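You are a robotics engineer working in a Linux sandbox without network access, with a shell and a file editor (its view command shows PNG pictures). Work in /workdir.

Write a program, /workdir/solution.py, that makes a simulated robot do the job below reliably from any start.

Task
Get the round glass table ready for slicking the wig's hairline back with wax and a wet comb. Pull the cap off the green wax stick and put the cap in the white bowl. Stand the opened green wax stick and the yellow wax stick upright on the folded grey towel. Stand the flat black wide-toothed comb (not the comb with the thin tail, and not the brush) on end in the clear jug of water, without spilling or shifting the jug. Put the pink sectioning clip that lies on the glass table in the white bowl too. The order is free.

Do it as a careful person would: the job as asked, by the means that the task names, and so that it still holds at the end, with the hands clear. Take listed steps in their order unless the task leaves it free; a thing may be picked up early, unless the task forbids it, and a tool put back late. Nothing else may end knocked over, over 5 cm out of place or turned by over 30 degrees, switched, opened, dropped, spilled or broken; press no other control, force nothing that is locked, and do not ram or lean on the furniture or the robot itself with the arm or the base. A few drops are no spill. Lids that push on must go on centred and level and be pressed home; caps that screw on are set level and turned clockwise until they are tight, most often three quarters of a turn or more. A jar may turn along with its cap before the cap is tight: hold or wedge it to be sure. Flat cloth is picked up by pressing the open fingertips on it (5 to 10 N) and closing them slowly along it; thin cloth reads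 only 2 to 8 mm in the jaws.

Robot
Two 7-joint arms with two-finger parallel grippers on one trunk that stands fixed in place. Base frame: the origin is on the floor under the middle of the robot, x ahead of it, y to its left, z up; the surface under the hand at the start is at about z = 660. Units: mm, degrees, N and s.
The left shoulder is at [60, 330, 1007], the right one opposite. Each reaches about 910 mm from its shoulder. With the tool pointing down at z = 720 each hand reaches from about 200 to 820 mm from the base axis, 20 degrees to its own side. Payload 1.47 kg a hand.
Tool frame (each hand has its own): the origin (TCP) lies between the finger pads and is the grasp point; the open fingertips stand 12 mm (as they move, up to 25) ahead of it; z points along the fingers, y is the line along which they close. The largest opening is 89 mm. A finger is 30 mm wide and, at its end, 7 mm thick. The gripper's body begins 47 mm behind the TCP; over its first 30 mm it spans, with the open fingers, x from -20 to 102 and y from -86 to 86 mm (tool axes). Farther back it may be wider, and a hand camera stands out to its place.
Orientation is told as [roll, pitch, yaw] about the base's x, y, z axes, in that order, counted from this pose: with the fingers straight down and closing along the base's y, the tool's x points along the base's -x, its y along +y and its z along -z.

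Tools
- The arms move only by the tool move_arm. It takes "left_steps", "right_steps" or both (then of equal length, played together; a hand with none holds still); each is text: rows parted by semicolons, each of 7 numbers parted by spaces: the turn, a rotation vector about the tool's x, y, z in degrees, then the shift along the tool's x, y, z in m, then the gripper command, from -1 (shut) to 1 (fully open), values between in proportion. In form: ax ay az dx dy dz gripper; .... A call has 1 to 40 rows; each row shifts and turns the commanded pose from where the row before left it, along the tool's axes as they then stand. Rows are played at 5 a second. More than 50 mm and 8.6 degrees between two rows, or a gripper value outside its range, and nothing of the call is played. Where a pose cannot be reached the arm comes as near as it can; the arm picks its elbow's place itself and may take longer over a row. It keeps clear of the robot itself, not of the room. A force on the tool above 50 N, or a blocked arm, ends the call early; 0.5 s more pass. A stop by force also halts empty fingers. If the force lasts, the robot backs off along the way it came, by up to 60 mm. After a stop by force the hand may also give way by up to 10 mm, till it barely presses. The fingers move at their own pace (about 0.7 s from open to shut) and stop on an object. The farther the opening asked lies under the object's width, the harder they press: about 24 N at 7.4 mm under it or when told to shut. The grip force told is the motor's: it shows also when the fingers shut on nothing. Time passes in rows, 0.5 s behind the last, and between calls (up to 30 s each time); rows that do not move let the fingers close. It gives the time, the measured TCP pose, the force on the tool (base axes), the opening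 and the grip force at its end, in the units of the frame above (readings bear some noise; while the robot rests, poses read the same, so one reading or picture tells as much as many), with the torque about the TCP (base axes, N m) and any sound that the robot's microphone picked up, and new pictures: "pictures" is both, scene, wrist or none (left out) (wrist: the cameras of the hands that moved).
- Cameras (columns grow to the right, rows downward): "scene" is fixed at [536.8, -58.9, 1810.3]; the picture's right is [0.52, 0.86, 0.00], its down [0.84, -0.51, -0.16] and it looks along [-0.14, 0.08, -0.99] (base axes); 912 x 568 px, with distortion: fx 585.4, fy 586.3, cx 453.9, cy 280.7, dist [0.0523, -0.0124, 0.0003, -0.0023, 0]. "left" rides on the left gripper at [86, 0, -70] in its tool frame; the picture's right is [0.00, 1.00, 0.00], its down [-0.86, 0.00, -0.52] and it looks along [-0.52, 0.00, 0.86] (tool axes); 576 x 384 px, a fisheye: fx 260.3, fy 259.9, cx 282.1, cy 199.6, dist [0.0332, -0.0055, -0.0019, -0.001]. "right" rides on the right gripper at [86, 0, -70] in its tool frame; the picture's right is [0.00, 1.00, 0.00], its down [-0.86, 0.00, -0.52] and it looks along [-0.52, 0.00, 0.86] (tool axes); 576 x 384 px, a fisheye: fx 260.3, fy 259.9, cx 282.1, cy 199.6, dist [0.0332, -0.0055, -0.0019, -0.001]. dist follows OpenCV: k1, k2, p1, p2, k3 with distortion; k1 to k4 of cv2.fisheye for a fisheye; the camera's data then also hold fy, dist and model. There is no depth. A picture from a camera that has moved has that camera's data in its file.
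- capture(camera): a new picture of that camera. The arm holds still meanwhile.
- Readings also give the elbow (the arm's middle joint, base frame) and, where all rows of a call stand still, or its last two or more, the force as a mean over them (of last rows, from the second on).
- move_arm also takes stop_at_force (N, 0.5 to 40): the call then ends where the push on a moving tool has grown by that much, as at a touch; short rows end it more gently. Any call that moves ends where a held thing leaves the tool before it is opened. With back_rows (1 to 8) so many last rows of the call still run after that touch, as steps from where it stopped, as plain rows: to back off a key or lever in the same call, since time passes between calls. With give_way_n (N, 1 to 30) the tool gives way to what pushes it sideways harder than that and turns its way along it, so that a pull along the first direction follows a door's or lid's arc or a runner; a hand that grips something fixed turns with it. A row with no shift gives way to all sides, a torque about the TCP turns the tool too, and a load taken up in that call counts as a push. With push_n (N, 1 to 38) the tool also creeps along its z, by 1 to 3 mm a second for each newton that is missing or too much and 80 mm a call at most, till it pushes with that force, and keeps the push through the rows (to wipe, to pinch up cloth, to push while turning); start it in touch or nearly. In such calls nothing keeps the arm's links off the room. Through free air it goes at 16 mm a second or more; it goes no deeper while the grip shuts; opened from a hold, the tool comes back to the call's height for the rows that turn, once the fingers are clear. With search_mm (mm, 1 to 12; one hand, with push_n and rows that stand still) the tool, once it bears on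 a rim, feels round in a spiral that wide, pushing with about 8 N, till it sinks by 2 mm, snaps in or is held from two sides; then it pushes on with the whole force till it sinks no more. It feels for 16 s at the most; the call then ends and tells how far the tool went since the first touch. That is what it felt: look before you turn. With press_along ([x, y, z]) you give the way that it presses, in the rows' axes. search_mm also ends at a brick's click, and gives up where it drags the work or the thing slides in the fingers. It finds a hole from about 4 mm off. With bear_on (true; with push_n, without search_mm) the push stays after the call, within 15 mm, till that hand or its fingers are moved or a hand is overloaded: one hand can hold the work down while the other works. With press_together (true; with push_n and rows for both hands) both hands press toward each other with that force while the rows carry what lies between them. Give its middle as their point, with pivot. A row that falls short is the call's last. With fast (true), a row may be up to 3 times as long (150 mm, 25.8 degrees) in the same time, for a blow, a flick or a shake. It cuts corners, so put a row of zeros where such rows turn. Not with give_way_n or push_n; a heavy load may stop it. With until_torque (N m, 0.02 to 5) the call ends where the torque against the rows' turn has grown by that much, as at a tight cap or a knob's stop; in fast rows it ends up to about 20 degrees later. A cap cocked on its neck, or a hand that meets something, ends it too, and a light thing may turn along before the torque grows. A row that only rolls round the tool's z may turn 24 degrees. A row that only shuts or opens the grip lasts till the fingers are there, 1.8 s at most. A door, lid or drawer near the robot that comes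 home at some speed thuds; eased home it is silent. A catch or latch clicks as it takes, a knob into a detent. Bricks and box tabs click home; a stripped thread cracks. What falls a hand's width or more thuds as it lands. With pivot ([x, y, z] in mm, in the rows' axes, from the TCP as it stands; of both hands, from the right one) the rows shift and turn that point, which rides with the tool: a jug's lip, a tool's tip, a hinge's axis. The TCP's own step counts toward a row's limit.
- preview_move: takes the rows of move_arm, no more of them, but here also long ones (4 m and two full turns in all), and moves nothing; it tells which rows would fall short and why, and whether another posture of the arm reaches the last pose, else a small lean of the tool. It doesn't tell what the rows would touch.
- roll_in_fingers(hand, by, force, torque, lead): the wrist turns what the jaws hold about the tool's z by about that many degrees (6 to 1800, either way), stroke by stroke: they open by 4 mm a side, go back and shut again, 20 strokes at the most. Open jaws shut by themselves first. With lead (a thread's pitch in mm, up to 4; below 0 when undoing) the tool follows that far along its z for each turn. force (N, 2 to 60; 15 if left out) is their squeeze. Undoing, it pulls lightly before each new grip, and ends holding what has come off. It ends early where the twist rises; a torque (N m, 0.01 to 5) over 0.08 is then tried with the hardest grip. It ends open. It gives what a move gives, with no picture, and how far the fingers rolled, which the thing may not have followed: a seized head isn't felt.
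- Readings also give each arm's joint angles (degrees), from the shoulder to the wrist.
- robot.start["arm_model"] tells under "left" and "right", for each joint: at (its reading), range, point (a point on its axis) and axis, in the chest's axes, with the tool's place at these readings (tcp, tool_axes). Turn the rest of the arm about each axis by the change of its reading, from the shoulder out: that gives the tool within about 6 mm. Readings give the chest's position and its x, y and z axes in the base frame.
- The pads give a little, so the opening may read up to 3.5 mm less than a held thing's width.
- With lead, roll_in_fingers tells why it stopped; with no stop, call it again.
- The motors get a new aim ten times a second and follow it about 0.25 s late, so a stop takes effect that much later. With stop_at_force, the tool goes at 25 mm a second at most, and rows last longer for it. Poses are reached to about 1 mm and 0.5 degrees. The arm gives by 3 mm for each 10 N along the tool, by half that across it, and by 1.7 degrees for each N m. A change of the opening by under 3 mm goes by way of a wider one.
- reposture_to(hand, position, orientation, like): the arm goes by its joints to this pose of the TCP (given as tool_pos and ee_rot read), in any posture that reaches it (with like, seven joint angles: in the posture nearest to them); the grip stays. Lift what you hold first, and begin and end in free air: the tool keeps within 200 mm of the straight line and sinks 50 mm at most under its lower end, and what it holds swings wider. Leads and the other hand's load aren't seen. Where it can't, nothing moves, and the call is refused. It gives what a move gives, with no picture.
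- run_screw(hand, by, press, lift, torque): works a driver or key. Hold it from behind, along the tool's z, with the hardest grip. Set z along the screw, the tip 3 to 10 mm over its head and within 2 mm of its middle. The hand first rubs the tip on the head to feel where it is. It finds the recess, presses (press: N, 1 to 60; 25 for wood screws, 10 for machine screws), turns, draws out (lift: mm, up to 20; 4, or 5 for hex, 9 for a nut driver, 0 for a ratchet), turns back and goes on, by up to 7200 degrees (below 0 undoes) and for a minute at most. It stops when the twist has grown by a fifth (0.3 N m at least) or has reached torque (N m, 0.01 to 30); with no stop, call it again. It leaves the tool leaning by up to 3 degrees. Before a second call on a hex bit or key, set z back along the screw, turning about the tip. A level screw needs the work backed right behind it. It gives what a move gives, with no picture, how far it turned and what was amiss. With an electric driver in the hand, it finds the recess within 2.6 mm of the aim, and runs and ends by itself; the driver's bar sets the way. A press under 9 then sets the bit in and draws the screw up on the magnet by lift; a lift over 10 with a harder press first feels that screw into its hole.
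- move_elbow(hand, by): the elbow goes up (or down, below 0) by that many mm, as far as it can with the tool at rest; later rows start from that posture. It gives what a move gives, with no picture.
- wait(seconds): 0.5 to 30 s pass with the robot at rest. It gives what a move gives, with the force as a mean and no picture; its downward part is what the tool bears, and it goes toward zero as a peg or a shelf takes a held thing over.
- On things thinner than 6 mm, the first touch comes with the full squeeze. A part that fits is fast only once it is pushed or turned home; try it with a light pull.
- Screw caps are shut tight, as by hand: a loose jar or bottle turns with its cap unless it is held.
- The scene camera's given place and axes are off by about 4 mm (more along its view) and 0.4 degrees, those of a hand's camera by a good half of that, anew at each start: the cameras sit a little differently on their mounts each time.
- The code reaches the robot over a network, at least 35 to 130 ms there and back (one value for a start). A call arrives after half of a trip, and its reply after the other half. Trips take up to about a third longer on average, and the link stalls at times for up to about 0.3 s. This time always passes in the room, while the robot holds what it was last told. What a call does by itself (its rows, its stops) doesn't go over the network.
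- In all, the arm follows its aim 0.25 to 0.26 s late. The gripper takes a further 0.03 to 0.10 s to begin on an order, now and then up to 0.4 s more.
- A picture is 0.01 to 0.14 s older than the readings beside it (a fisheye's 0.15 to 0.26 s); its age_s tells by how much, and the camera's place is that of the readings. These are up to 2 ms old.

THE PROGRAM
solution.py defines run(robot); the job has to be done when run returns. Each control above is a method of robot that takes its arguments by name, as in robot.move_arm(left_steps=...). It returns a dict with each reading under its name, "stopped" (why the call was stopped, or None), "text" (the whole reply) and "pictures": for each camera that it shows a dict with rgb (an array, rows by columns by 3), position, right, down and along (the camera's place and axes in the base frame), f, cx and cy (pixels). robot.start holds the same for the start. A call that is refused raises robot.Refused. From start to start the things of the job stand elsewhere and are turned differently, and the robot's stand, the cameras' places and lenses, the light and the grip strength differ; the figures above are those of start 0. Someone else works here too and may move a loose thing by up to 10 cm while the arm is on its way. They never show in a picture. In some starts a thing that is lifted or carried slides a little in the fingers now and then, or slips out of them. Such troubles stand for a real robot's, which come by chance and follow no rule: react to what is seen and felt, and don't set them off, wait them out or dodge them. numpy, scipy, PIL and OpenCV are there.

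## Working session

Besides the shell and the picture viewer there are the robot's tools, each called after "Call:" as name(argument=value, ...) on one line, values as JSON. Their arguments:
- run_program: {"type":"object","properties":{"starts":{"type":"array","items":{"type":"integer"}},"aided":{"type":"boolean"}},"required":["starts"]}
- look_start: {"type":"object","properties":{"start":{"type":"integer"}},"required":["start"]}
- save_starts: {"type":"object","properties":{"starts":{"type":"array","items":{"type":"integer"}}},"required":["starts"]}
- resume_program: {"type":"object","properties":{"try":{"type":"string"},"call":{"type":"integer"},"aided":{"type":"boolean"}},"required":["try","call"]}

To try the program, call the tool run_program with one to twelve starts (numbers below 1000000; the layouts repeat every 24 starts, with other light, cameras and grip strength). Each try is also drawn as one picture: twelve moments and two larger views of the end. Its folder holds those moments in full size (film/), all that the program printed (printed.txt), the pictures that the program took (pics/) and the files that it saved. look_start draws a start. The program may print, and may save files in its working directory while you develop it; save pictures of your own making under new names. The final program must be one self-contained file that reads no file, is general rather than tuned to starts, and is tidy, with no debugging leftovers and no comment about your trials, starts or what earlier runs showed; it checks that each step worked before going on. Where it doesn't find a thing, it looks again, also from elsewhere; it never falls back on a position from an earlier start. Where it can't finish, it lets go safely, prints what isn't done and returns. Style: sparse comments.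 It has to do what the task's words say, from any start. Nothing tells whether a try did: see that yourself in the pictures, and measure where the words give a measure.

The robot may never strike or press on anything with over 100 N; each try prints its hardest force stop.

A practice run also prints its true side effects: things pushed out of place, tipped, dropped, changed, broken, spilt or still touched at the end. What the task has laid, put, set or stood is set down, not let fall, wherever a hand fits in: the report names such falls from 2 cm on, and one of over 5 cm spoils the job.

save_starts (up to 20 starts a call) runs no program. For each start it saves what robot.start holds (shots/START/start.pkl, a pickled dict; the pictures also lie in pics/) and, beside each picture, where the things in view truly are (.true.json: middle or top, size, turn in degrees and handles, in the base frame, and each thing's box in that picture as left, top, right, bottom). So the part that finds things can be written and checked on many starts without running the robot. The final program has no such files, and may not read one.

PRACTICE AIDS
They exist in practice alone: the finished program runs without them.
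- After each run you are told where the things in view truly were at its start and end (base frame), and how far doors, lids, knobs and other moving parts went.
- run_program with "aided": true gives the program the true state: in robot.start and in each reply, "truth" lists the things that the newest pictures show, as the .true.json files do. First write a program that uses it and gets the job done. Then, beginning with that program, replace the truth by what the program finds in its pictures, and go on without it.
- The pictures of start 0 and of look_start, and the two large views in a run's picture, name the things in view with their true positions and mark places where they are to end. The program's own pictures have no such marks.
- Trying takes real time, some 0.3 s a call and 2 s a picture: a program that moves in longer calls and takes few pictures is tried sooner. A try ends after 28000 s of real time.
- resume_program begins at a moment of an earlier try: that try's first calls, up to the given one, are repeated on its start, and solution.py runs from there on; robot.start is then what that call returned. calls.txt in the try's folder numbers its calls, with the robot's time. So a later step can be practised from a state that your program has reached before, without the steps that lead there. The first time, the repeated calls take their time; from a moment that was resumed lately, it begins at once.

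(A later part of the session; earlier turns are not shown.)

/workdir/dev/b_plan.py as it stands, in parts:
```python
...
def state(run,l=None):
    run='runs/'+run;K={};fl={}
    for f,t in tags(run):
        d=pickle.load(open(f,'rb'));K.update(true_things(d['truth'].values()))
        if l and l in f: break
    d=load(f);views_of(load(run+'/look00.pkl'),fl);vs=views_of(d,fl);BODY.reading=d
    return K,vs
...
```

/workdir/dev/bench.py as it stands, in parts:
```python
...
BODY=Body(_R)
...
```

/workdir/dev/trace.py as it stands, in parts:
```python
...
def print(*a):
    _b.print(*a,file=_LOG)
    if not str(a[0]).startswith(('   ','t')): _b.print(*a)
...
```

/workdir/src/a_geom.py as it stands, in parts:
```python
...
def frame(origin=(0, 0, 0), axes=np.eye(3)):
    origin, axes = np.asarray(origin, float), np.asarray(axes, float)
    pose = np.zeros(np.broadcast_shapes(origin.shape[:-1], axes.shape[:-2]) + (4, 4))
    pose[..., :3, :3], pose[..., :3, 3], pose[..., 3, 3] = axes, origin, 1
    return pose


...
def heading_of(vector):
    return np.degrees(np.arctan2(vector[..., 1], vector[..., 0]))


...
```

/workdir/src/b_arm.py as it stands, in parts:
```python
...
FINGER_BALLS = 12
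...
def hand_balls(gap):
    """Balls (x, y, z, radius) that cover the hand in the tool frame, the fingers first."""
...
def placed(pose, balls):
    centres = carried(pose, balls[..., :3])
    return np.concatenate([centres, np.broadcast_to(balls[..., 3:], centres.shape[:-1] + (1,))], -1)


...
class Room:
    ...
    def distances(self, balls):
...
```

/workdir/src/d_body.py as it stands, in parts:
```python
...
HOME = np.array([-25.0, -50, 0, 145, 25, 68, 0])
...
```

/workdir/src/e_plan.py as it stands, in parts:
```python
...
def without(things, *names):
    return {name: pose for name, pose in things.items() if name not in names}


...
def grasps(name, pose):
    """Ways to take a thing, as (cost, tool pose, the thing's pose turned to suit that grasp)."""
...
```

```bash
cd /workdir && cat src/g_job.py
```

```text
# ---------------------------------------------------------------- the job

WORDING = {"cap": "the cap is not in the bowl", "green": "the opened green stick does not stand on the towel",
           "yellow": "the yellow stick does not stand on the towel", "clip": "the clip is not in the bowl",
           "comb": "the comb does not stand in the jug"}
ROUNDS = 18


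def is_done(name, things):
    if name not in things or HOME_OF[name] not in things:
        return False
    pose = things[name]
    if name in STICKS:
        return is_open(name, things) and upright(pose) and on_towel(pose[:2, 3], things, margin=25)
    if name == "comb":
        return abs(pose[2, 0]) > 0.7 and np.linalg.norm(pose[:2, 3] - things["jug"][:2, 3]) < 60
    return offset_in_bowl(name, things) is not None


class Job:
    def __init__(self, robot):
        self.body = Body(robot)
        self.eyes = Eyes(self.body)
        self.things = self.eyes.things
        self.failures = []

    def run(self):
        for rounds_left in range(ROUNDS, -1, -1):
            plan = Plan()
            try:
                self.clear_away()
                self.eyes.survey()
                name, plan = self.next_step() if rounds_left else (None, plan)
                if name is None:
                    break
                if plan.holder:
                    self.uncap(plan)
                elif plan.slide is not None:
                    self.slide(plan)
                else:
                    self.transfer(name, plan)
            except (Mishap, self.body.robot.Refused) as trouble:
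                print(f"Looking again: {trouble}.")
                if plan.hand:
                    self.failures.append(((plan.holder or plan).hand, (plan.holder or plan).tool))
        undone = [WORDING[name] for name in HOME_OF if not is_done(name, self.things)]
        print("Not done: " + "; ".join(undone) + "." if undone else "Done.")

    def next_step(self):
        """The first open step that the arms can do comfortably, or else the least awkward one."""
        things, options = self.things, []
        if not all(home in things for home in HOME_OF.values()):
            return None, None
        for name in HOME_OF:
            if name in things and not is_done(name, things):
                options.append((name, self.plan(name)))
                if options[-1][1].cost < COMFORTABLE:
                    break
        name, plan = min(options, key=lambda option: option[1].cost, default=(None, Plan()))
        return (name, plan) if plan.cost < HOPELESS else (None, None)

    def plan(self, name):
        body, things, failures = self.body, self.things, self.failures
        if name in ("cap", "green") and capped(things):
            if upright(things["green"]):
                return plan_uncapping(body, things, failures) if name == "cap" else Plan()
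            return plan_transfer(body, name, "table", without(things, "cap"), failures) if name == "green" else Plan()
        plan = plan_transfer(body, name, HOME_OF[name], things, failures)
        if name == "comb" and plan.cost > 2 * COMFORTABLE:
            detour = plan_sliding(body, things, failures)
            detour.cost += COMFORTABLE
            return cheapest([plan, detour])
        if plan.cost > HOPELESS / 2:
            detour = plan_transfer(body, name, "table", things, failures)
            detour.cost += HOPELESS / 2
            return cheapest([plan, detour])
        return plan

    def withdraw(self, hand):
        body = self.body
        tool = body.aim[hand]
        if tool[2, 3] < HOVER - 40:
            exits = np.array([backed(tool, STAND_OFF), raised(tool, 70)])
            cost, _ = rate(body.arms[hand], body.room({}, hand), np.array([body.joints(hand)] * 2),
                           [Leg(exits, OPEN), Leg(hover_over(exits), OPEN)])
            way_out = exits[int(cost[0] > cost[1] + COMFORTABLE)]
            body.glide(hand, way_out, hover_over(way_out), pace=20)

    def park(self, hand):
        self.withdraw(hand)
        self.body.swing(hand, HOME, self.things)

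    def clear_away(self):
        for hand in sorted(HANDS, key=lambda hand: -self.body.aim[hand][2, 3]):
            self.park(hand)
            if self.body.gap(hand) < OPEN - 5:
                self.body.grip(hand, OPEN)

    def move(self, hand, *poses, **options):
        if not self.body.glide(hand, *poses, **options):
            raise Mishap(self.body.reading["stopped"] or f"the {hand} hand fell short of its aim")

    def approach(self, name, plan, opening):
        """Brings the hand close to the thing, looking on the way; gives the tool pose to end in."""
        body, hand, tool = self.body, plan.hand, plan.tool
        ignoring = (name,) if is_open(name, self.things) else (name, "cap")
        body.grip(hand, opening)
        body.swing(hand, plan.hover, self.things)
        for stop in range(3):
            stops = hover_over(backed(tool, STAND_OFF)), backed(tool, STAND_OFF), backed(tool, 35), tool
            if stop == 0 and not body.can_follow(hand, *stops):
                raise Mishap(f"the {name} cannot be reached that way")
            self.move(hand, stops[stop], pace=(30, 30, 12)[stop])
            before = self.things[name]
            self.eyes.look(hand, name)
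            if name not in self.things:
                raise Mishap(f"the {name} is not where it was")
            motion, size = displacement(name, before, self.things[name])
            if size > 30:
                raise Mishap(f"the {name} has moved")
            tool = motion @ tool
            touching = supports(name, self.things)
            cost, _ = rate(body.arms[hand], body.room(without(self.things, *ignoring), hand), body.joints(hand)[None],
                           [Leg(backed(tool, 35 if stop == 2 else STAND_OFF)[None], opening, touching),
                            Leg(tool[None], opening, touching)])
            if cost[0] > plan.cost + 2 * COMFORTABLE:
                raise Mishap(f"something is in the way to the {name}")
        self.move(hand, backed(tool, 35))
        return tool

    def close_on(self, name, hand):
        jaws = JAWS[name]
        if not jaws.least < self.body.grip(hand, 0) < jaws.most:
            self.body.grip(hand, jaws.approach)
            raise Mishap(f"the fingers missed the {name}")

    def reach_down(self, hand, tool):
        """Lowers the fingertips until they touch, which should be at the given pose."""
        body = self.body
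        self.move(hand, raised(tool, 7), pace=5, stop_at_force=4)
        if not body.feel(hand, raised(tool, -10)) or abs(body.pose(hand)[2, 3] - tool[2, 3]) > 3.5:
            raise Mishap("the fingertips did not touch where they should")
        return raised(tool, body.pose(hand)[2, 3] - tool[2, 3])

    def transfer(self, name, plan):
        hand, jaws = plan.hand, JAWS[name]
        tool = self.approach(name, plan, jaws.approach)
        if name in ("clip", "comb"):
            sinking = (fingertip(jaws.approach) - fingertip(jaws.width)) * tool[2, 2] + 0.8
            self.move(hand, raised(self.reach_down(hand, raised(tool, -sinking)), sinking))
        else:
            self.move(hand, tool, pace=5, stop_at_force=4)
        self.close_on(name, hand)
        self.deliver(name, plan)

    def uncap(self, plan):
        body, holder = self.body, plan.holder
        hold = self.approach("green", holder, OPEN)
        self.move(holder.hand, hold, pace=5, stop_at_force=4)
        self.close_on("green", holder.hand)
        plan.tool = hold @ np.linalg.inv(holder.tool) @ plan.tool
        try:
            body.grip(plan.hand, JAWS["cap"].approach)
            body.swing(plan.hand, plan.hover, without(self.things, "green", "cap"))
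            self.move(plan.hand, hover_over(backed(plan.tool, STAND_OFF)), backed(plan.tool, 45))
            self.move(plan.hand, plan.tool, pace=5, stop_at_force=4)
            self.close_on("cap", plan.hand)
            clear, aside = (leg.end for leg in pull_legs(plan.tool))
            if not body.glide(plan.hand, raised(plan.tool, 12), clear, pace=5) or not self.holds("cap", plan.hand):
                body.grip(plan.hand, JAWS["cap"].approach)
                raise Mishap("the cap did not come off in the fingers")
            body.glide(plan.hand, aside)
        finally:
            body.grip(holder.hand, OPEN)
        try:
            self.park(holder.hand)
        finally:
            self.deliver("cap", plan)

    def slide(self, plan):
        body, hand = self.body, plan.hand
        pressed = self.reach_down(hand, self.approach("comb", plan, SPREAD))
        body.glide(hand, pressed, pressed, push_n=4)
        body.glide(hand, raised(plan.slide, body.aim[hand][2, 3] - plan.slide[2, 3]), pace=6, push_n=4)
        self.eyes.expect("comb", body.pose(hand) @ np.linalg.inv(pressed) @ self.things["comb"])
        body.glide(hand, raised(body.aim[hand], 15), pace=8)

    def holds(self, name, hand):
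        return self.body.gap(hand) > JAWS[name].least - 3

    def carry(self, name, hand, *poses):
        self.eyes.expect(name, None)
        arrived = self.body.follow(hand, *poses)
        if not self.holds(name, hand):
            raise Mishap(f"the {name} slipped out of the fingers")
        return arrived

    def way_to(self, name, hand, held, home, things):
        """The best way to a goal that the arm can really follow, as (lifted, over the goal, at the goal)."""
        body = self.body
        cost, _, tools, levels = rate_carries(name, home, body.arms[hand], body.room(without(things, name), hand),
                                              things, body.joints(hand)[None], held[None], np.zeros(1), 500)
        for _ in range(12):
            k = cost.argmin()
            way = at_level(name, body.aim[hand], held, levels[k]), at_level(name, tools[k], held, levels[k]), tools[k]
            if cost[k] > HOPELESS:
                break
            if body.can_follow(hand, *way, leaving(home, tools[k])):
                return way
            cost += COMFORTABLE * np.exp(-apart(tools[k], tools)[1] / 30) + HOPELESS * (np.arange(len(cost)) == k)
        return None

    def deliver(self, name, plan):
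        """Sets what the hand holds down at its goal; failing that, on a free part of the table or where it was."""
        body, hand, held = self.body, plan.hand, plan.held
        known, trail = {**self.things, name: body.aim[hand] @ held}, [raised(body.aim[hand], 20)]
        for home in [plan.home] * 4 + ["table"] * 2:
            known.update(self.things)
            way = self.way_to(name, hand, held, home, known)
            if not way:
                continue
            arrived = self.carry(name, hand, *way[:2])
            trail += [way[0], body.aim[hand]]
            if not arrived:
                continue
            tool = way[2]
            if home != "table":
                self.eyes.look(hand, home, carrying=(name, body.pose(hand) @ held))
                if home not in self.things:
                    continue
                motion, size = displacement(home, known[home], self.things[home])
                if size > 12:
                    continue
                tool = motion @ tool
            if self.set_down(name, hand, held, home, tool):
                if home != plan.home:
                    raise Mishap(f"the {name} was put on the table for another try")
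                return
            self.carry(name, hand, way[1])
        body.glide(hand, *trail[::-1], pace=CARRYING_PACE)
        body.feel(hand, raised(body.aim[hand], TABLE - body.aim[hand][2, 3]))
        self.let_go(name, hand, "table")
        raise Mishap(f"the {name} had to be put back")

    def set_down(self, name, hand, held, home, tool):
        body = self.body
        above = raised(tool, max(body.aim[hand][2, 3] - tool[2, 3], 0))
        if not self.carry(name, hand, above, at_level(name, tool, held, RIM[home] + 25)):
            return False
        touched = body.feel(hand, raised(tool, -25), force=2.5)
        if not self.holds(name, hand):
            raise Mishap(f"the {name} slipped out of the fingers")
        if not touched or body.pose(hand)[2, 3] - tool[2, 3] > (35 if home == "bowl" else 25):
            return False
        self.eyes.expect(name, tool @ held)
        self.let_go(name, hand, home)
        return True

    def let_go(self, name, hand, home):
        self.body.grip(hand, JAWS[name].release)
        away = leaving(home, self.body.aim[hand])
        self.body.glide(hand, away, pace=8)
        self.body.glide(hand, hover_over(away))


def run(robot):
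    Job(robot).run()
```

```bash
cd /workdir && cat src/f_see.py
```

```text
# ---------------------------------------------------------------- pictures

def ramp(value, zero, one):
    return np.clip((value - zero) / (one - zero), 0, 1)


def cone(low, high, low_radius, high_radius):
    circle = rz(np.arange(0.0, 360, 20))[:, :, 0]
    return np.r_[circle * low_radius + (0, 0, low), circle * high_radius + (0, 0, high)]


def box(xs, ys, zs):
    return np.array(list(product(xs, ys, zs)), float)


def finger_hulls(gap):
    tip, y = fingertip(gap), gap / 2
    pad = box((-14, 14), (y - 0.5, y + 10), (tip, tip - 42))
    link = np.r_[box((-14, 14), (y - 2, y + 19), [tip - 37]), box((-14, 14), (0.5 * y, 0.76 * y + 32), [tip - 72])]
    return [pad, link, pad * (1, -1, 1), link * (1, -1, 1)]


class View:
    """A picture as lightness, blueness and greenness, counted from those of the floor under the glass."""

    def __init__(self, picture, shift=0):
        self.camera, self.position = picture, np.add(picture["position"], shift)
        self.axes = np.array([picture[axis] for axis in ("right", "down", "along")])
        red, green, blue = cv2.split(np.log(cv2.GaussianBlur(picture["rgb"].astype(np.float32), (0, 0), 0.6) + 6))
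        self.colour = cv2.merge([(red + green + blue) / 3, blue - red, green - (red + blue) / 2])
        self.clear = np.ones(red.shape, np.float32)
        if picture["model"] == "fisheye":
            rows, columns = np.indices(red.shape)
            right, down = (columns - picture["cx"]) / picture["f"], (rows - picture["cy"]) / picture["f"]
            self.clear[(np.hypot(right, down) > 1.06) | (down > 0.61)] = 0
        self.shares, self.maps = {}, {}

    def project(self, points):
        x, y, z = np.moveaxis((points - self.position) @ self.axes.T, -1, 0)
        camera, k = self.camera, self.camera["dist"]
        if camera["model"] == "fisheye":
            radius = np.hypot(x, y) + 1e-9
            angle = np.minimum(np.arctan2(radius, z), 1.6)
            square = angle ** 2
            scale = angle * (1 + square * (k[0] + square * (k[1] + square * (k[2] + square * k[3])))) / radius
            u, v = x * scale, y * scale
        else:
            x, y = x / np.maximum(z, 1), y / np.maximum(z, 1)
            square = np.minimum(x * x + y * y, 2)
            scale = 1 + square * (k[0] + square * (k[1] + square * k[4]))
            u = x * scale + 2 * k[2] * x * y + k[3] * (square + 2 * x * x)
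            v = y * scale + 2 * k[3] * x * y + k[2] * (square + 2 * y * y)
        return np.stack([u * camera["f"] + camera["cx"], v * camera["fy"] + camera["cy"]], -1).astype(np.float32)

    def pixel_size(self, point):
        return np.linalg.norm(point - self.position) / self.camera["f"]

    def error(self, point):
        """How far off a place on the table may be, as told from this picture."""
        slant = np.linalg.norm(point - self.position) / max(self.position[2] - point[2], 1)
        return 1.2 * self.pixel_size(point) * slant + (2 if self.camera["model"] == "fisheye" else 4)

    def sample(self, image, points):
        return cv2.remap(image, self.project(points), None, cv2.INTER_LINEAR)

    def hide_hull(self, points):
        cv2.fillConvexPoly(self.clear, cv2.convexHull(self.project(points)).round().astype(np.int32), 0)

    def hide_plate(self):
        for y in np.linspace(-1, 1, 17)[1:] * PLATE_HALF[1]:
            self.hide_hull(box((0, PLATE_HALF[0]), (y - PLATE_HALF[1] / 8, y), (PLATE_TOP - 22, PLATE_TOP)))

    def hide_balls(self, balls):
        for ball, centre in zip(balls, self.project(balls[:, :3])):
            radius = ball[3] / self.pixel_size(ball[:3])
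            cv2.circle(self.clear, centre.round().astype(int).tolist(), int(1.1 * radius + 3), 0, -1)

    def colour_at(self, spots):
        shown = self.sample(self.colour, spots[None])[self.sample(self.clear, spots[None]) > 0.99]
        return np.median(shown if len(shown) else self.colour[self.clear > 0], 0)

    def balance(self, floor):
        self.colour -= floor
        self.layers, self.unexplained = np.dstack([self.colour * np.float32([1, 2, 3]), self.clear]), self.clear.copy()
        light, blue, green = cv2.split(cv2.GaussianBlur(self.colour, (0, 0), 0.7))
        lit, neutral = ramp(light, -1.3, -0.9), ramp(np.abs(green + 0.02), 0.07, 0.045)
        vivid, cool = lit * ramp(green, 0.07, 0.15), ramp(blue, 0.165, 0.195) * ramp(light, 0.95, 0.8)
        matt = neutral * ramp(light, -0.7, -0.35) * ramp(light, 0.9, 0.65)
        self.shares = {
            "green": vivid * ramp(blue, -0.2, -0.1) * ramp(blue, 0.55, 0.4),
            "yellow": vivid * ramp(blue, -0.15, -0.3),
            "pink": lit * ramp(green, -0.18, -0.36) * ramp(blue, 0.3, 0.15),
            "blue": ramp(light, -1.7, -1.3) * ramp(blue, 0.4, 0.65),
            "white": neutral * (1 - cool) * ramp(light, 0.2, 0.55),
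            "grey": matt * ramp(blue, 0.12, 0.17) * ramp(green, -0.004, -0.022),
            "water": matt * ramp(blue, 0.06, 0.14)}

    def evidence(self, colour):
        """From -1 to 1 for each pixel: does it show that colour? Zero where something may hide it."""
        if colour not in self.maps:
            hiding = np.max([self.shares[other] for other in HIDDEN_BY[colour]], 0)
            hiding = cv2.dilate(hiding, np.ones((3, 3)))
            share = self.shares[colour]
            self.maps[colour] = self.clear * (share - (1 - share) * (1 - hiding))
        return self.maps[colour]

    def explain(self, colour, points):
        """Takes a known thing's outline out of the evidence for a colour that it could be mistaken for."""
        hull = cv2.convexHull(self.project(points)).round().astype(np.int32)
        for image in (self.evidence(colour), self.unexplained):
            cv2.fillConvexPoly(image, hull, 0)
            cv2.polylines(image, [hull], True, 0, int(min(16 / self.pixel_size(points[0]), 30)) + 1)


HIDDEN_BY = {"green": ("yellow", "pink", "white"), "yellow": ("green", "pink", "white"), "blue": ("green", "white"),
             "pink": ("green", "yellow", "white"), "white": ("pink", "green", "water"),
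             "grey": ("green", "yellow", "pink", "white"), "water": ("green", "yellow")}


# ---------------------------------------------------------------- finding things by their outlines

LABEL, TWIST_BASE = cone(15, 86, 23, 23), cone(0, 15, 23, 23)
# Convex parts as (colour, weight, corners), and attitudes as (axes, height of the middle, headings to try).
Look = namedtuple("Look", "parts middle attitudes")
STICK_ATTITUDES = ((UPRIGHT, 52, (0,)), (LYING, 23, range(0, 360, 20)))
LOOKS = {
    "towel": Look([("grey", 1, np.r_[box((-112, -40, 40, 112), (-80, 0, 80), [53]), box((-116, 0, 116), (-84, 84), [20])])],
                  30, [(UPRIGHT, 30, range(0, 180, 15))]),
    "bowl": Look([("white", 1, cone(8, 56, 44, 65))], 35, [(UPRIGHT, 35, (0,))]),
    "jug": Look([("water", 1, cone(0, 59, 39, 42))], 30, [(UPRIGHT, 30, (0,))]),
    "bottle": Look([("blue", 1, cone(4, 90, 24, 24)), ("white", 0, cone(90, 110, 24, 23)),
                    ("white", 0.3, cone(110, 140, 23, 20))], 48, [(UPRIGHT, 48, (0,))]),
    "yellow": Look([("yellow", 1, LABEL), ("white", 0.6, TWIST_BASE), ("white", 0.6, cone(86, 110, 22.5, 19))],
                   52, STICK_ATTITUDES),
    "green": Look([("green", 1, LABEL), ("white", 0.6, TWIST_BASE), ("white", 0.6, cone(86, 105, 22.5, 21))],
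                  52, STICK_ATTITUDES),
    "capped": Look([("green", 1, LABEL), ("white", 0.6, TWIST_BASE), ("green", 1, cone(88, 123, 24.5, 24.5))],
                   52, STICK_ATTITUDES),
    "cap": Look([("green", 1, cone(0, 34, 24.5, 24.5))], 17, [(UPRIGHT, 17, (0,)), (LYING, 24.5, range(0, 180, 30))]),
    "clip": Look([("pink", 1, box((-55, 0, 55), (-6, 6), (0, 13)))], 7, [(UPRIGHT, 7, range(0, 180, 12))]),
}
GRID_STEP = 6
GRID = np.stack(np.meshgrid(np.arange(120.0, 960, GRID_STEP), np.arange(-760.0, 760, GRID_STEP), indexing="ij"), -1)
Sighting = namedtuple("Sighting", "pose score quality seen error")
NO_SIGHTING = Sighting(None, -np.inf, 0, 0, np.inf)


def match_water(view, hull):
    """Water has no colour of its own, but all round its outline it is bluer than what lies behind it."""
    loop = np.r_[hull, hull[:1]][:, 0]
    run = np.r_[0, np.cumsum(np.linalg.norm(np.diff(loop, axis=0), axis=1))]
    outline = np.stack([np.interp(np.arange(96) * run[-1] / 96, run, values) for values in loop.T], -1)
    rings = outline.mean(0) + (outline - outline.mean(0)) * np.linspace(0.8, 1.2, 6)[:, None, None]
    colour, clear = (cv2.remap(image, rings.astype(np.float32), None, cv2.INTER_LINEAR).reshape(2, 3, 24, 4, -1)
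                     for image in (view.colour, view.unexplained))
    inside, outside = colour.mean((1, 3))
    clear, area = clear.min((0, 1, 3, 4)), cv2.contourArea(hull) + 1
    pro = (clear * np.tanh((inside - outside) @ (1.4, 14, 0))).mean()
    return area * np.array([pro, clear.mean() - pro, 0, 1, 1])


def match(view, parts, pose):
    """Sums a picture's evidence as (for, against, colour spilling over the outline, area, area round the outline)."""
    corners = [carried(pose, part[2]) for part in parts]
    hulls = [cv2.convexHull(view.project(points)) for points in corners]
    if parts[0][0] == "water":
        return match_water(view, hulls[0])
    margin = int(np.clip(7 / view.pixel_size(pose[:3, 3]), 3, 16))
    every = np.concatenate(hulls)[:, 0]
    low, high = every.min(0).astype(int) - margin - 1, every.max(0).astype(int) + margin + 2
    first, last = np.maximum(low, 0), np.minimum(high, view.clear.shape[::-1])
    if (last <= first).any() or (high - low).max() > 600:
        return 0, 0, 0, 1, 1
    free, masks, sums = np.ones((high - low)[::-1], np.float32), {}, 0
    near_first = np.argsort([np.linalg.norm(points.mean(0) - view.position) for points in corners]).tolist()
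    for rim, i in product((False, True), near_first):
        drawn, outline = np.zeros(free.shape, np.uint8), ((hulls[i] - low) * 16).astype(np.int32)
        if rim:
            cv2.polylines(drawn, [outline], True, 255, 2 * margin, shift=4)
        else:
            cv2.fillConvexPoly(drawn, outline, 255, cv2.LINE_AA, 4)
        masks[rim, i] = free * drawn / 255
        free -= masks[rim, i]
    window = np.s_[first[1] - low[1]:last[1] - low[1], first[0] - low[0]:last[0] - low[0]]
    for i, (colour, weight, _) in enumerate(parts):
        values = view.evidence(colour)[first[1]:last[1], first[0]:last[0]]
        pro, inside, outside = np.maximum(values, 0), masks[False, i], masks[True, i]
        sums += weight * np.array([np.vdot(inside[window], pro), np.vdot(inside[window], pro - values),
                                   np.vdot(outside[window], pro), inside.sum() + 1, outside.sum() + 1])
    return sums


def climb(score, start, steps, rounds=4):
    """Pattern search for the best score."""
    best, top = np.array(start, float), score(start)
    moves = np.r_[np.diag(steps), -np.diag(steps)]
    for move_set in (moves[moves.any(1)] / 2 ** k for k in range(rounds)):
        for _ in range(12):
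            before = top
            for move in move_set:
                if (value := score(best + move)) > top:
                    best, top = best + move, value
            if top == before:
                break
    return best


def nudged(pose, pivot, along, across, angle):
    return frame(pivot + rz(heading_of(pose[:, 1])) @ (across, along, 0), rz(angle)) @ frame(-pivot) @ pose


def sighting(views, parts, pose):
    """Lets each picture vote on a pose, by as much of the thing as it can show."""
    pro, contra, spill, area, rim = np.array([match(view, parts, pose) for view in views]).T
    shown, support = (pro + contra) / area, pro / area * (1 - spill / rim)
    error = min([view.error(pose[:3, 3]) for view in views] + np.interp(support, (0, 0.35, 0.85), (25, 4, 0)))
    return Sighting(pose, (2 * support - shown).sum(), support.sum() / (shown.sum() + 0.05), shown.max(), error)


def refit(views, kind, pose):
    look = LOOKS[kind]
    pivot, round_thing = carried(pose, [(0, 0, look.middle)])[0], kind not in ("towel", "clip") and upright(pose)
    pro, contra, _, area, _ = np.array([match(view, look.parts, pose) for view in views]).T
    shown = (pro + contra) / area
    useful = shown > 0.35 * shown.max()
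    if not useful.any():
        return NO_SIGHTING
    views, weights = list(compress(views, useful)), (shown / np.sqrt(area))[useful]

    def score(change):
        return weights @ [match(view, look.parts, nudged(pose, pivot, *change)) for view in views] @ (1, -1, -1, 0, 0)

    best = climb(score, (0, 0, 0), (12, 12, 0 if round_thing else 10), 5)
    fitted, unmoved = (sighting(views, look.parts, one) for one in (nudged(pose, pivot, *best), pose))
    convincing = fitted.quality > 0.25 and fitted.score - unmoved.score > (np.hypot(*best[:2]) - 8) / 60
    return fitted if convincing else unmoved


def ribs(view, stick):
    """How ribbed a stick's neck looks, unless it is seen end-on; the stick's other end is smooth."""
    eye = (view.position - carried(stick, [(0, 0, 50)])[0]) @ stick[:3, :3]
    ring = 20.5 * rz(heading_of(eye) + np.arange(-65, 66, 5))[:, :, 0]
    neck = view.sample(view.layers, carried(stick, ring + box([0], [0], np.arange(87, 101))[:, None]))
    if neck[..., 3].mean() < 0.9 or abs(eye[2]) > 0.75 * np.hypot(*eye[:2]):
        return np.nan
    return np.median(np.abs(neck[2:, :, 0] - neck[:-2, :, 0]))


def best_of(sightings):
    return max(sightings, key=lambda seen: seen.score, default=NO_SIGHTING)


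def peaks(strength, count, distance):
    strength, found = strength.copy(), []
    for _ in range(count):
        row, column = np.unravel_index(strength.argmax(), strength.shape)
        if strength[row, column] > 0:
            found.append((row, column))
            cv2.circle(strength, (int(column), int(row)), distance, 0, -1)
    return found


def within(points, zone):
    return np.linalg.norm(points - zone[0], axis=-1) < zone[1]


def search(views, kind, things, zone):
    """Tries a thing in each attitude where its colour gathers; gives the best sighting."""
    look, guesses = LOOKS[kind], []
    size = max(np.ptp(look.parts[0][2][:, 1]), 30) / GRID_STEP
    loose = kind not in ("towel", "bowl", "jug", "bottle")
    for level, (axes, height, headings) in product((TABLE, TOWEL_TOP)[:1 + loose], look.attitudes):
        plane = np.dstack([GRID, np.full(GRID.shape[:2], level + height)])
        colour = sum(np.maximum(view.sample(view.evidence(look.parts[0][0]), plane), 0) for view in views)
        strength = ndimage.gaussian_filter(colour, size / 3.5) - 0.8 * ndimage.gaussian_filter(colour, size)
        for spot in peaks(strength * within(GRID, zone) - 0.02, 4, int(size)):
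            centre = plane[spot]
            in_bowl = "bowl" in things and np.linalg.norm(centre[:2] - things["bowl"][:2, 3]) < 52
            if loose and level_under(centre[:2], things) != level or in_bowl and kind not in ("bowl", "cap", "clip"):
                continue
            rest, lift, turns = (LEANING, 30, range(0, 360, 15)) if in_bowl and kind == "clip" else (axes, 0, headings)
            centre = centre + (0, 0, lift + 4 * (in_bowl and kind == "cap"))
            poses = [frame(centre, rz(heading) @ rest) @ frame((0, 0, -look.middle)) for heading in turns]
            guesses.append(best_of(sighting(views, look.parts, pose) for pose in poses))
    guesses.sort(key=lambda seen: -seen.score)
    return best_of(refit(views, kind, guess.pose) for guess in guesses[:4])
```

```bash
cd /workdir && cat src/f_comb.py src/f_eyes.py dev/b_plan.py
```

```text
# ---------------------------------------------------------------- finding the comb

# The comb may look darker or lighter than the floor, so it is told by its edges and by the pitch of its teeth.
PITCH = 7.33
TEETH = box(np.arange(66) * PITCH / 4 - 107, (-3, 3, 9, 15), [0])
COMB_PARTS = [(None, 1, box((-105, 8), (-20, 22), (-3, 3))), (None, 1, box((8, 105), (-23, 3), (-3, 3)))]
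WAVE = np.exp(0.5j * np.pi * np.arange(16))


def edge_probes():
    probes = []
    for a, b, count in (((-104, -19), (6, -19), 4), ((10, -18.5), (100, -22), 4),
                        ((105, -20), (105, 1), 2), ((100, 3), (12, -2), 4)):
        inward = rz(90)[:2, :2] @ np.subtract(b, a) / np.hypot(*np.subtract(b, a))
        line = np.linspace(a, b, 5 * count).reshape(count, 1, 5, 2)
        probes.append(line + np.array([1, 3, -1, -3])[:, None, None] * inward)
    return np.pad(np.concatenate(probes).reshape(-1, 2), ((0, 0), (0, 1)))


EDGES = edge_probes()


def comb_marks(view, poses):
    """How plainly a picture shows the edges and the teeth in each pose, and how much of them is in view."""
    edges = view.sample(view.layers, carried(poses, EDGES)).reshape(len(poses), -1, 2, 10, 4)
    sides = edges[..., :3].mean(3)
    contrast, edge_clear = np.linalg.norm(sides[:, :, 0] - sides[:, :, 1], axis=-1), edges[..., 3].min((2, 3))
    teeth = view.sample(view.layers, carried(poses, TEETH)).reshape(len(poses), -1, 4, 4)
    teeth_clear = teeth[:, 2:, :, 3] * teeth[:, :-2, :, 3]
    ripple = (np.tanh((teeth[:, 2:, :, 0] - teeth[:, :-2, :, 0]) / 0.06) * teeth_clear).mean(-1)
    edge_share, teeth_share = edge_clear.mean(1), teeth_clear.mean((1, 2))
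    return ((edge_clear * contrast / (contrast + 0.15)).mean(1) / np.maximum(edge_share, 0.6),
            np.abs(ripple.reshape(-1, 4, 16) @ WAVE).mean(1) / 10 / np.maximum(teeth_share, 0.3),
            (edge_share + teeth_share) / 2)


def fit_comb(view, guess):
    """The best pose near a guess, from one picture."""
    def moved(changes):
        return guess @ frame(changes * (1, 1, 0), rz(changes[..., 2]))

    def score(changes):
        edges, teeth, _ = comb_marks(view, moved(changes))
        return edges + teeth - 0.002 * np.abs(changes[:, 0])

    changes = box(range(-14, 15, 7), np.arange(-15, 16, 2.5), np.arange(-7.5, 8, 2.5))
    pose = moved(climb(lambda change: score(change[None])[0], changes[score(changes).argmax()], (4, 1.5, 1), 3))
    edges, teeth, seen = (values[0] for values in comb_marks(view, pose[None]))
    quality = min(edges, 0.25 + teeth)
    return Sighting(pose, (edges + teeth) * quality * seen, quality, seen, view.error(pose[:3, 3]) + 8 * (1 - seen))


def refit_comb(views, guess):
    seen = [fit_comb(view, guess) for view in views if comb_marks(view, guess[None])[2][0] > 0.3]
    best = max(seen, key=lambda one: one.quality - 0.02 * one.error, default=NO_SIGHTING)
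    return best._replace(score=sum(one.score for one in seen))


def search_comb(views, things, zone):
    step, guesses = 2, []
    grid = np.stack(np.meshgrid(np.arange(360) * step + 120.0, np.arange(720) * step - 720.0, indexing="ij"), -1)
    frequencies = np.stack(np.meshgrid(*(np.fft.fftfreq(n, step) for n in grid.shape[:2]), indexing="ij"), -1)
    levels = np.full(grid.shape[:2], TABLE + 3)
    if "towel" in things:
        levels[on_towel(grid, things)] = TOWEL_TOP + 3
    spectra = []
    for view in views:
        light, clear = (view.sample(image, np.dstack([grid, levels])) for image in (view.colour[..., 0], view.clear))
        spectra.append(fft.fft2(clear * np.tanh((light - cv2.GaussianBlur(light, (0, 0), 1.5)) / 0.03)))
    headings, strength = np.arange(0, 180, 7.5), []
    for heading in headings:
        along, across = np.moveaxis(frequencies @ rz(heading)[:2, :2], -1, 0)
        band = np.exp(-2 * np.pi ** 2 * ((30 * (along - 1 / PITCH)) ** 2 + (9 * across) ** 2)).astype(np.float32)
        strength.append(sum(np.abs(fft.ifft2(band * spectrum)) for spectrum in spectra))
    for spot in peaks(np.max(strength, 0) * within(grid, zone), 3, 30):
        centre = frame((*grid[spot], levels[spot]), rz(headings[np.argmax([layer[spot] for layer in strength])]))
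        ways = [centre @ frame(axes=np.diag([x, y, x * y])) @ frame((48, -6, 0)) for x, y in product((1, -1), repeat=2)]
        guesses += [refit_comb(views, way) for way in ways]
    return best_of(guesses)


def new_in_jug(views, earlier, jug):
    """How much of something slender, leaning in the jug, has appeared since the earlier pictures."""
    leanings = np.array([frame(jug[:3, 3], rz(heading)) @ frame((foot, 0, 4), ry(np.degrees(np.arctan2(rim - foot, 111))))
                         for heading, foot, rim in product(range(0, 360, 8), (-28, -10, 8, 24), (20, 32, 44))])
    points = carried(leanings, box((-3, 3), (-5, 5), range(20, 200, 10)))
    changed = shown = 0
    for now, then in zip(views, earlier):
        now, then = now.sample(now.layers, points), then.sample(then.layers, points)
        clear = now[..., 3] * then[..., 3]
        changed = changed + (clear * ramp(np.linalg.norm(now - then, axis=-1), 0.1, 0.25)).mean(1)
        shown = shown + clear.mean(1)
    return (changed / (shown + 0.2)).max()
# ---------------------------------------------------------------- keeping track of things

THINGS = ("towel", "bowl", "jug", "bottle", "yellow", "green", "cap", "clip", "comb")
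LOOKOUTS = ((380, 190), (380, -190), (640, 170), (640, -170))
ANYWHERE = ((300, 0), 720)
DECOYS = {"jug": ("towel", "bowl", "bottle", "yellow", "green"), "cap": ("green",)}
PLAIN = {"comb": 0.5, "jug": 0.55}


def capped(things):
    return ({"cap", "green"} <= set(things)
            and np.linalg.norm(things["cap"][:3, 3] - carried(things["green"], [(0, 0, CAP_SEAT)])[0]) < 20)


def is_open(stick, things):
    return stick != "green" or not capped(things)


def displacement(name, before, after):
    """The motion of a thing between two sightings, leaving out turns that make no difference to it."""
    axis = 0 if name in ("clip", "comb", "towel") else 2
    angle = 0 if abs(before[2, axis]) > 0.9 else wrap(heading_of(after[:, axis]) - heading_of(before[:, axis]))
    if name in ("clip", "towel", "cap"):
        angle = wrap(2 * angle) / 2
    a, b = middle(name, before), middle(name, after)
    tipped = abs(abs(before[2, axis]) - abs(after[2, axis])) > 0.3
    return frame(b) @ frame(axes=rz(angle)) @ frame(-a), np.inf if tipped else np.linalg.norm(b - a) + abs(angle)


class Eyes:
    def __init__(self, body):
        self.body, self.things, self.errors = body, {}, {}
        self.floors, self.scene_shift = {}, np.zeros(3)
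        self.empty_jug_views, self.sought = None, set()

    def view(self, camera, load=None, shaded=None):
        """A picture with the robot and its load blanked out, brightened as needed for a spot in the hand's shadow."""
        body = self.body
        view = View(body.robot.capture(camera=camera)["pictures"][camera], self.scene_shift * (camera == "scene"))
        view.hide_plate()
        for hand in HANDS:
            if hand == camera:
                for hull in finger_hulls(body.gap(hand)):
                    view.hide_hull(carried(body.pose(hand), hull))
            else:
                view.hide_balls(body.balls(hand))
        if load:
            for _, _, corners in COMB_PARTS if load[0] == "comb" else LOOKS[load[0]].parts:
                view.hide_hull(carried(load[1], corners))
        if camera not in self.floors:
            self.floors[camera] = view.colour_at(box(range(250, 850, 10), range(-400, 400, 10), [TABLE]))
        floor = self.floors[camera].copy()
        if shaded is not None:
            floor[0] = np.clip(view.colour_at(shaded + cone(0, 0, 55, 75))[0], floor[0] - 0.7, floor[0])
        view.balance(floor)
        return view

    def expect(self, name, pose, error=20):
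        if name == "green" and capped(self.things):
            self.expect("cap", None if pose is None else pose @ frame((0, 0, CAP_SEAT)))
        if pose is None:
            self.things.pop(name, None)
        else:
            self.things[name], self.errors[name] = pose, error
            self.sought.discard(name)

    def sight(self, views, name, zone=None):
        """Refits a thing where it was, or looks for it in a zone; also gives the look that it matched."""
        things = self.things
        for view, other in product(views, things.keys() & DECOYS.get(name, ())):
            corners = np.concatenate([part[2] for part in LOOKS[other].parts])
            view.explain(LOOKS[name].parts[0][0], carried(things[other], corners))
        if name == "comb":
            return search_comb(views, things, zone) if zone else refit_comb(views, things[name]), name
        return max(((search(views, kind, things, zone) if zone else refit(views, kind, things[name]), kind)
                    for kind in (("capped", "green") if name == "green" else (name,))), key=lambda pair: pair[0].score)

    def update(self, views, name, zone=None):
        plain = PLAIN.get(name, 0.4)
        seen, kind = self.sight(views, name) if name in self.things else (NO_SIGHTING, name)
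        gone = seen.quality < plain - 0.12 and seen.seen > 0.6
        if zone and seen.quality < plain + 0.08:
            found = self.sight(views, name, zone)
            if found[0].seen > 0.6 and found[0].score > seen.score + (0.2 if gone else 0.6):
                seen, kind = found
        if seen.quality < plain:
            if gone:
                self.expect(name, None)
            return
        if (name not in self.things or seen.error < self.errors[name]
                or displacement(name, self.things[name], seen.pose)[1] > 3 * seen.error):
            self.expect(name, seen.pose, seen.error)
        if kind == "capped":
            self.expect("cap", self.things["green"] @ frame((0, 0, CAP_SEAT)))
        elif kind == "green" and capped(self.things):
            self.expect("cap", None)

    def comb_stands(self):
        return "comb" in self.things and abs(self.things["comb"][2, 0]) > 0.7

    def update_all(self, views, names, zone):
        for name in names:
            if not (name == "cap" and capped(self.things) or name == "comb" and self.comb_stands()):
                self.update(views, name, zone)

    def align_scene(self, scene, *hands):
        """Corrects the scene camera's place by what the hands' cameras, which are truer, see too."""
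        names, offsets = ("towel", "bowl", "yellow", "green", "clip"), []
        self.update_all([scene, *hands], names, ANYWHERE)
        for name in set(names) & set(self.things):
            far, near = (self.sight(views, name)[0] for views in ([scene], hands))
            if min(far.quality, near.quality, far.seen, near.seen) > 0.5:
                offsets.append(middle(name, near.pose) - middle(name, far.pose))
            self.errors[name] = np.inf
        self.scene_shift = np.median(offsets, 0) * (1, 1, 0) if offsets else np.zeros(3)
        scene.position += self.scene_shift

    def visit(self, spot, names):
        """Looks down on a spot with whichever hand gets there best, and parks that hand again."""
        body, options = self.body, []
        for hand, heading in product(HANDS, range(-90, 91, 30)):
            pose = frame((*spot, HOVER), pointing(heading, 31))
            options += [(cost, hand, q) for cost, q in
                        good_postures(body.arms[hand], body.room(self.things, hand), pose, OPEN)]
        if options:
            _, hand, posture = min(options, key=lambda option: option[0])
            body.swing(hand, posture, self.things)
            view = self.view(hand)
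            self.update_all([view], names, (view.position[:2], 320))
            body.swing(hand, HOME, self.things)

    def survey(self):
        """Finds everything with the arms parked, and goes looking for what does not show from there."""
        views = [self.view(camera) for camera in ("scene", *HANDS)]
        if not self.errors:
            self.align_scene(*views)
        self.update_all(views, THINGS, ANYWHERE)
        if self.comb_stands() and "jug" in self.things and new_in_jug(views, self.empty_jug_views, self.things["jug"]) < 0.5:
            self.expect("comb", None)
            self.update(views, "comb", ANYWHERE)
        for spot in LOOKOUTS:
            if missing := [name for name in THINGS if name not in self.things and name not in self.sought]:
                self.visit(spot, missing)
        self.sought = set(THINGS) - set(self.things)
        if "comb" in self.things and not self.comb_stands():
            self.empty_jug_views = views

    def look(self, hand, name, carrying=None):
        """Checks one thing with a hand's camera; with a load in the way, with all cameras."""
        things = self.things
        if carrying:
            if name in things:
                views = [self.view(camera, carrying) for camera in ("scene", *HANDS)]
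                self.update(views, name, (things[name][:2, 3], 140))
            return
        view = self.view(hand, shaded=middle(name, things[name]))
        self.update([view], name)
        if name in STICKS and name in things and not upright(things[name]) and is_open(name, things):
            other_way = things[name] @ frame((0, 0, 101), np.diag([1, -1, -1]))
            if ribs(view, other_way) > 1.3 * ribs(view, things[name]):
                self.expect(name, other_way)
exec(open('dev/bench.py').read())
def state(run,l=None):
    run='runs/'+run;K={};fl={}
    for f,t in tags(run):
        d=pickle.load(open(f,'rb'));K.update(true_things(d['truth'].values()))
        if l and l in f: break
    d=load(f);views_of(load(run+'/look00.pkl'),fl);vs=views_of(d,fl);BODY.reading=d
    return K,vs
if __name__=='__main__':
  for run,n in [('014_start61','green'),('014_start62','yellow')]:
    K,vs=state(run);K[n]=search(vs,n,K,ANYWHERE).pose
    for flip in (0,1):
        if flip: K[n]=K[n]@frame((0,0,101),ry(180))
        print(run,K[n][:3,3].round(),'top heading %.0f'%heading_of(K[n][:,2]))
        for hand,arm in BODY.arms.items():
            room=BODY.room(without(K,n),hand,HOME);o=grasps(n,K[n]);cost,index,q,hover=starts(arm,room,o,OPEN)
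            print(' ',hand,{int(i):int(cost[index==i].min()) for i in set(index)})
        print('  plan',plan_transfer(BODY,n,'towel',K).cost,plan_transfer(BODY,n,'table',K).cost)
```

```bash
cd /workdir && cat > dev/b_beside2.py <<'E'
exec(open('dev/b_plan.py').read().split("if __name__")[0])
K,vs=state('020_start89','look18');K['clip'][2,3]=660;K.pop('cap',None);K['cap']=frame(K['bowl'][:3,3]+(-8,-8,4))
print('bowl',K['bowl'][:3,3].round(),'clip',K['clip'][:3,3].round(),heading_of(K['clip'][:,0]))
d=K['clip'][:3,3]-K['bowl'][:3,3];print('r',np.hypot(*d[:2]),'rel',d@K['clip'][:3,:3])
for n,p in K.items(): print(n,p[:3,3].round())
room=BODY.room(without(K,'clip'),'left',HOME)
o=grasps('clip',K['clip'])
res=[]
for c,tool,held in o:
    b=placed(tool,hand_balls(42));fr=room.distances(b);fr[:FINGER_BALLS,room.names=='table']=99;fr[:,room.names=='table']+=8
    i,j=np.unravel_index(fr.argmin(),fr.shape)
    res.append((fr.min(),c,i,room.names[j],(np.linalg.inv(K['clip'])@tool)[:3,3].round(),np.degrees(np.arccos(-tool[2,2])).round(),(np.linalg.inv(K['clip'])@tool)[:3,2].round(1)))
for r in sorted(res,key=lambda r:-r[0])[:12]: print(r)
E
python dev/b_beside2.py; ls runs/020_start89 | head -40
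```

```text
bowl [427. -55. 660.] clip [476. -24. 660.] 116.00000000000001
r 57.982756057296896 rel [  6.38242924 -57.63041382   0.        ]
green [784. 226. 716.]
yellow [714. 141. 716.]
bowl [427. -55. 660.]
towel [745. 175. 660.]
comb [488. 251. 663.]
jug [858.  26. 660.]
clip [476. -24. 660.]
bottle [813. 389. 660.]
cap [419. -63. 664.]
(np.float32(-3.9141665), np.float64(9.183884297520661), np.int64(0), np.str_('bowl'), array([52., -8., 29.]), np.float64(45.0), array([-0.7, -0. , -0.7]))
(np.float32(-3.9141665), np.float64(9.183884297520661), np.int64(6), np.str_('bowl'), array([52., -8., 29.]), np.float64(45.0), array([-0.7,  0. , -0.7]))
(np.float32(-7.669756), np.float64(6.859504132231405), np.int64(8), np.str_('bowl'), array([48., -8., 30.]), np.float64(30.0), array([-0.5, -0. , -0.9]))
(np.float32(-7.669756), np.float64(6.859504132231405), np.int64(9), np.str_('bowl'), array([48., -8., 30.]), np.float64(30.0), array([-0.5,  0. , -0.9]))
(np.float32(-9.0), np.float64(9.183884297520661), np.int64(0), np.str_('bowl'), array([52.,  8., 29.]), np.float64(45.0), array([-0.7, -0. , -0.7]))
(np.float32(-9.0), np.float64(9.183884297520661), np.int64(6), np.str_('bowl'), array([52.,  8., 29.]), np.float64(45.0), array([-0.7,  0. , -0.7]))
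(np.float32(-9.7932), np.float64(9.183884297520661), np.int64(9), np.str_('bowl'), array([-52.,  -8.,  29.]), np.float64(45.0), array([ 0.7, -0. , -0.7]))
(np.float32(-9.7932), np.float64(9.183884297520661), np.int64(8), np.str_('bowl'), array([-52.,  -8.,  29.]), np.float64(45.0), array([ 0.7,  0. , -0.7]))
(np.float32(-13.574964), np.float64(5.8264462809917354), np.int64(8), np.str_('bowl'), array([45., -8., 29.]), np.float64(20.0), array([-0.3, -0. , -0.9]))
(np.float32(-13.574964), np.float64(5.8264462809917354), np.int64(9), np.str_('bowl'), array([45., -8., 29.]), np.float64(20.0), array([-0.3,  0. , -0.9]))
(np.float32(-13.727892), np.float64(4.183884297520661), np.int64(8), np.str_('bowl'), array([39., -0., 29.]), np.float64(45.0), array([-0.7, -0. , -0.7]))
(np.float32(-13.727892), np.float64(4.183884297520661), np.int64(9), np.str_('bowl'), array([39., -0., 29.]), np.float64(45.0), array([-0.7,  0. , -0.7]))
calls.txt
film
film.png
log.txt
look00.pkl
look01.pkl
look02.pkl
look03.pkl
look04.pkl
look05.pkl
look06.pkl
look07.pkl
look08.pkl
look09.pkl
look10.pkl
look11.pkl
look12.pkl
look13.pkl
look14.pkl
look15.pkl
look16.pkl
look17.pkl
look18.pkl
look19.pkl
look20.pkl
look21.pkl
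look22.pkl
look23.pkl
look24.pkl
look25.pkl
look26.pkl
look27.pkl
look28.pkl
look29.pkl
look30.pkl
look31.pkl
look32.pkl
look33.pkl
look34.pkl
look35.pkl
```

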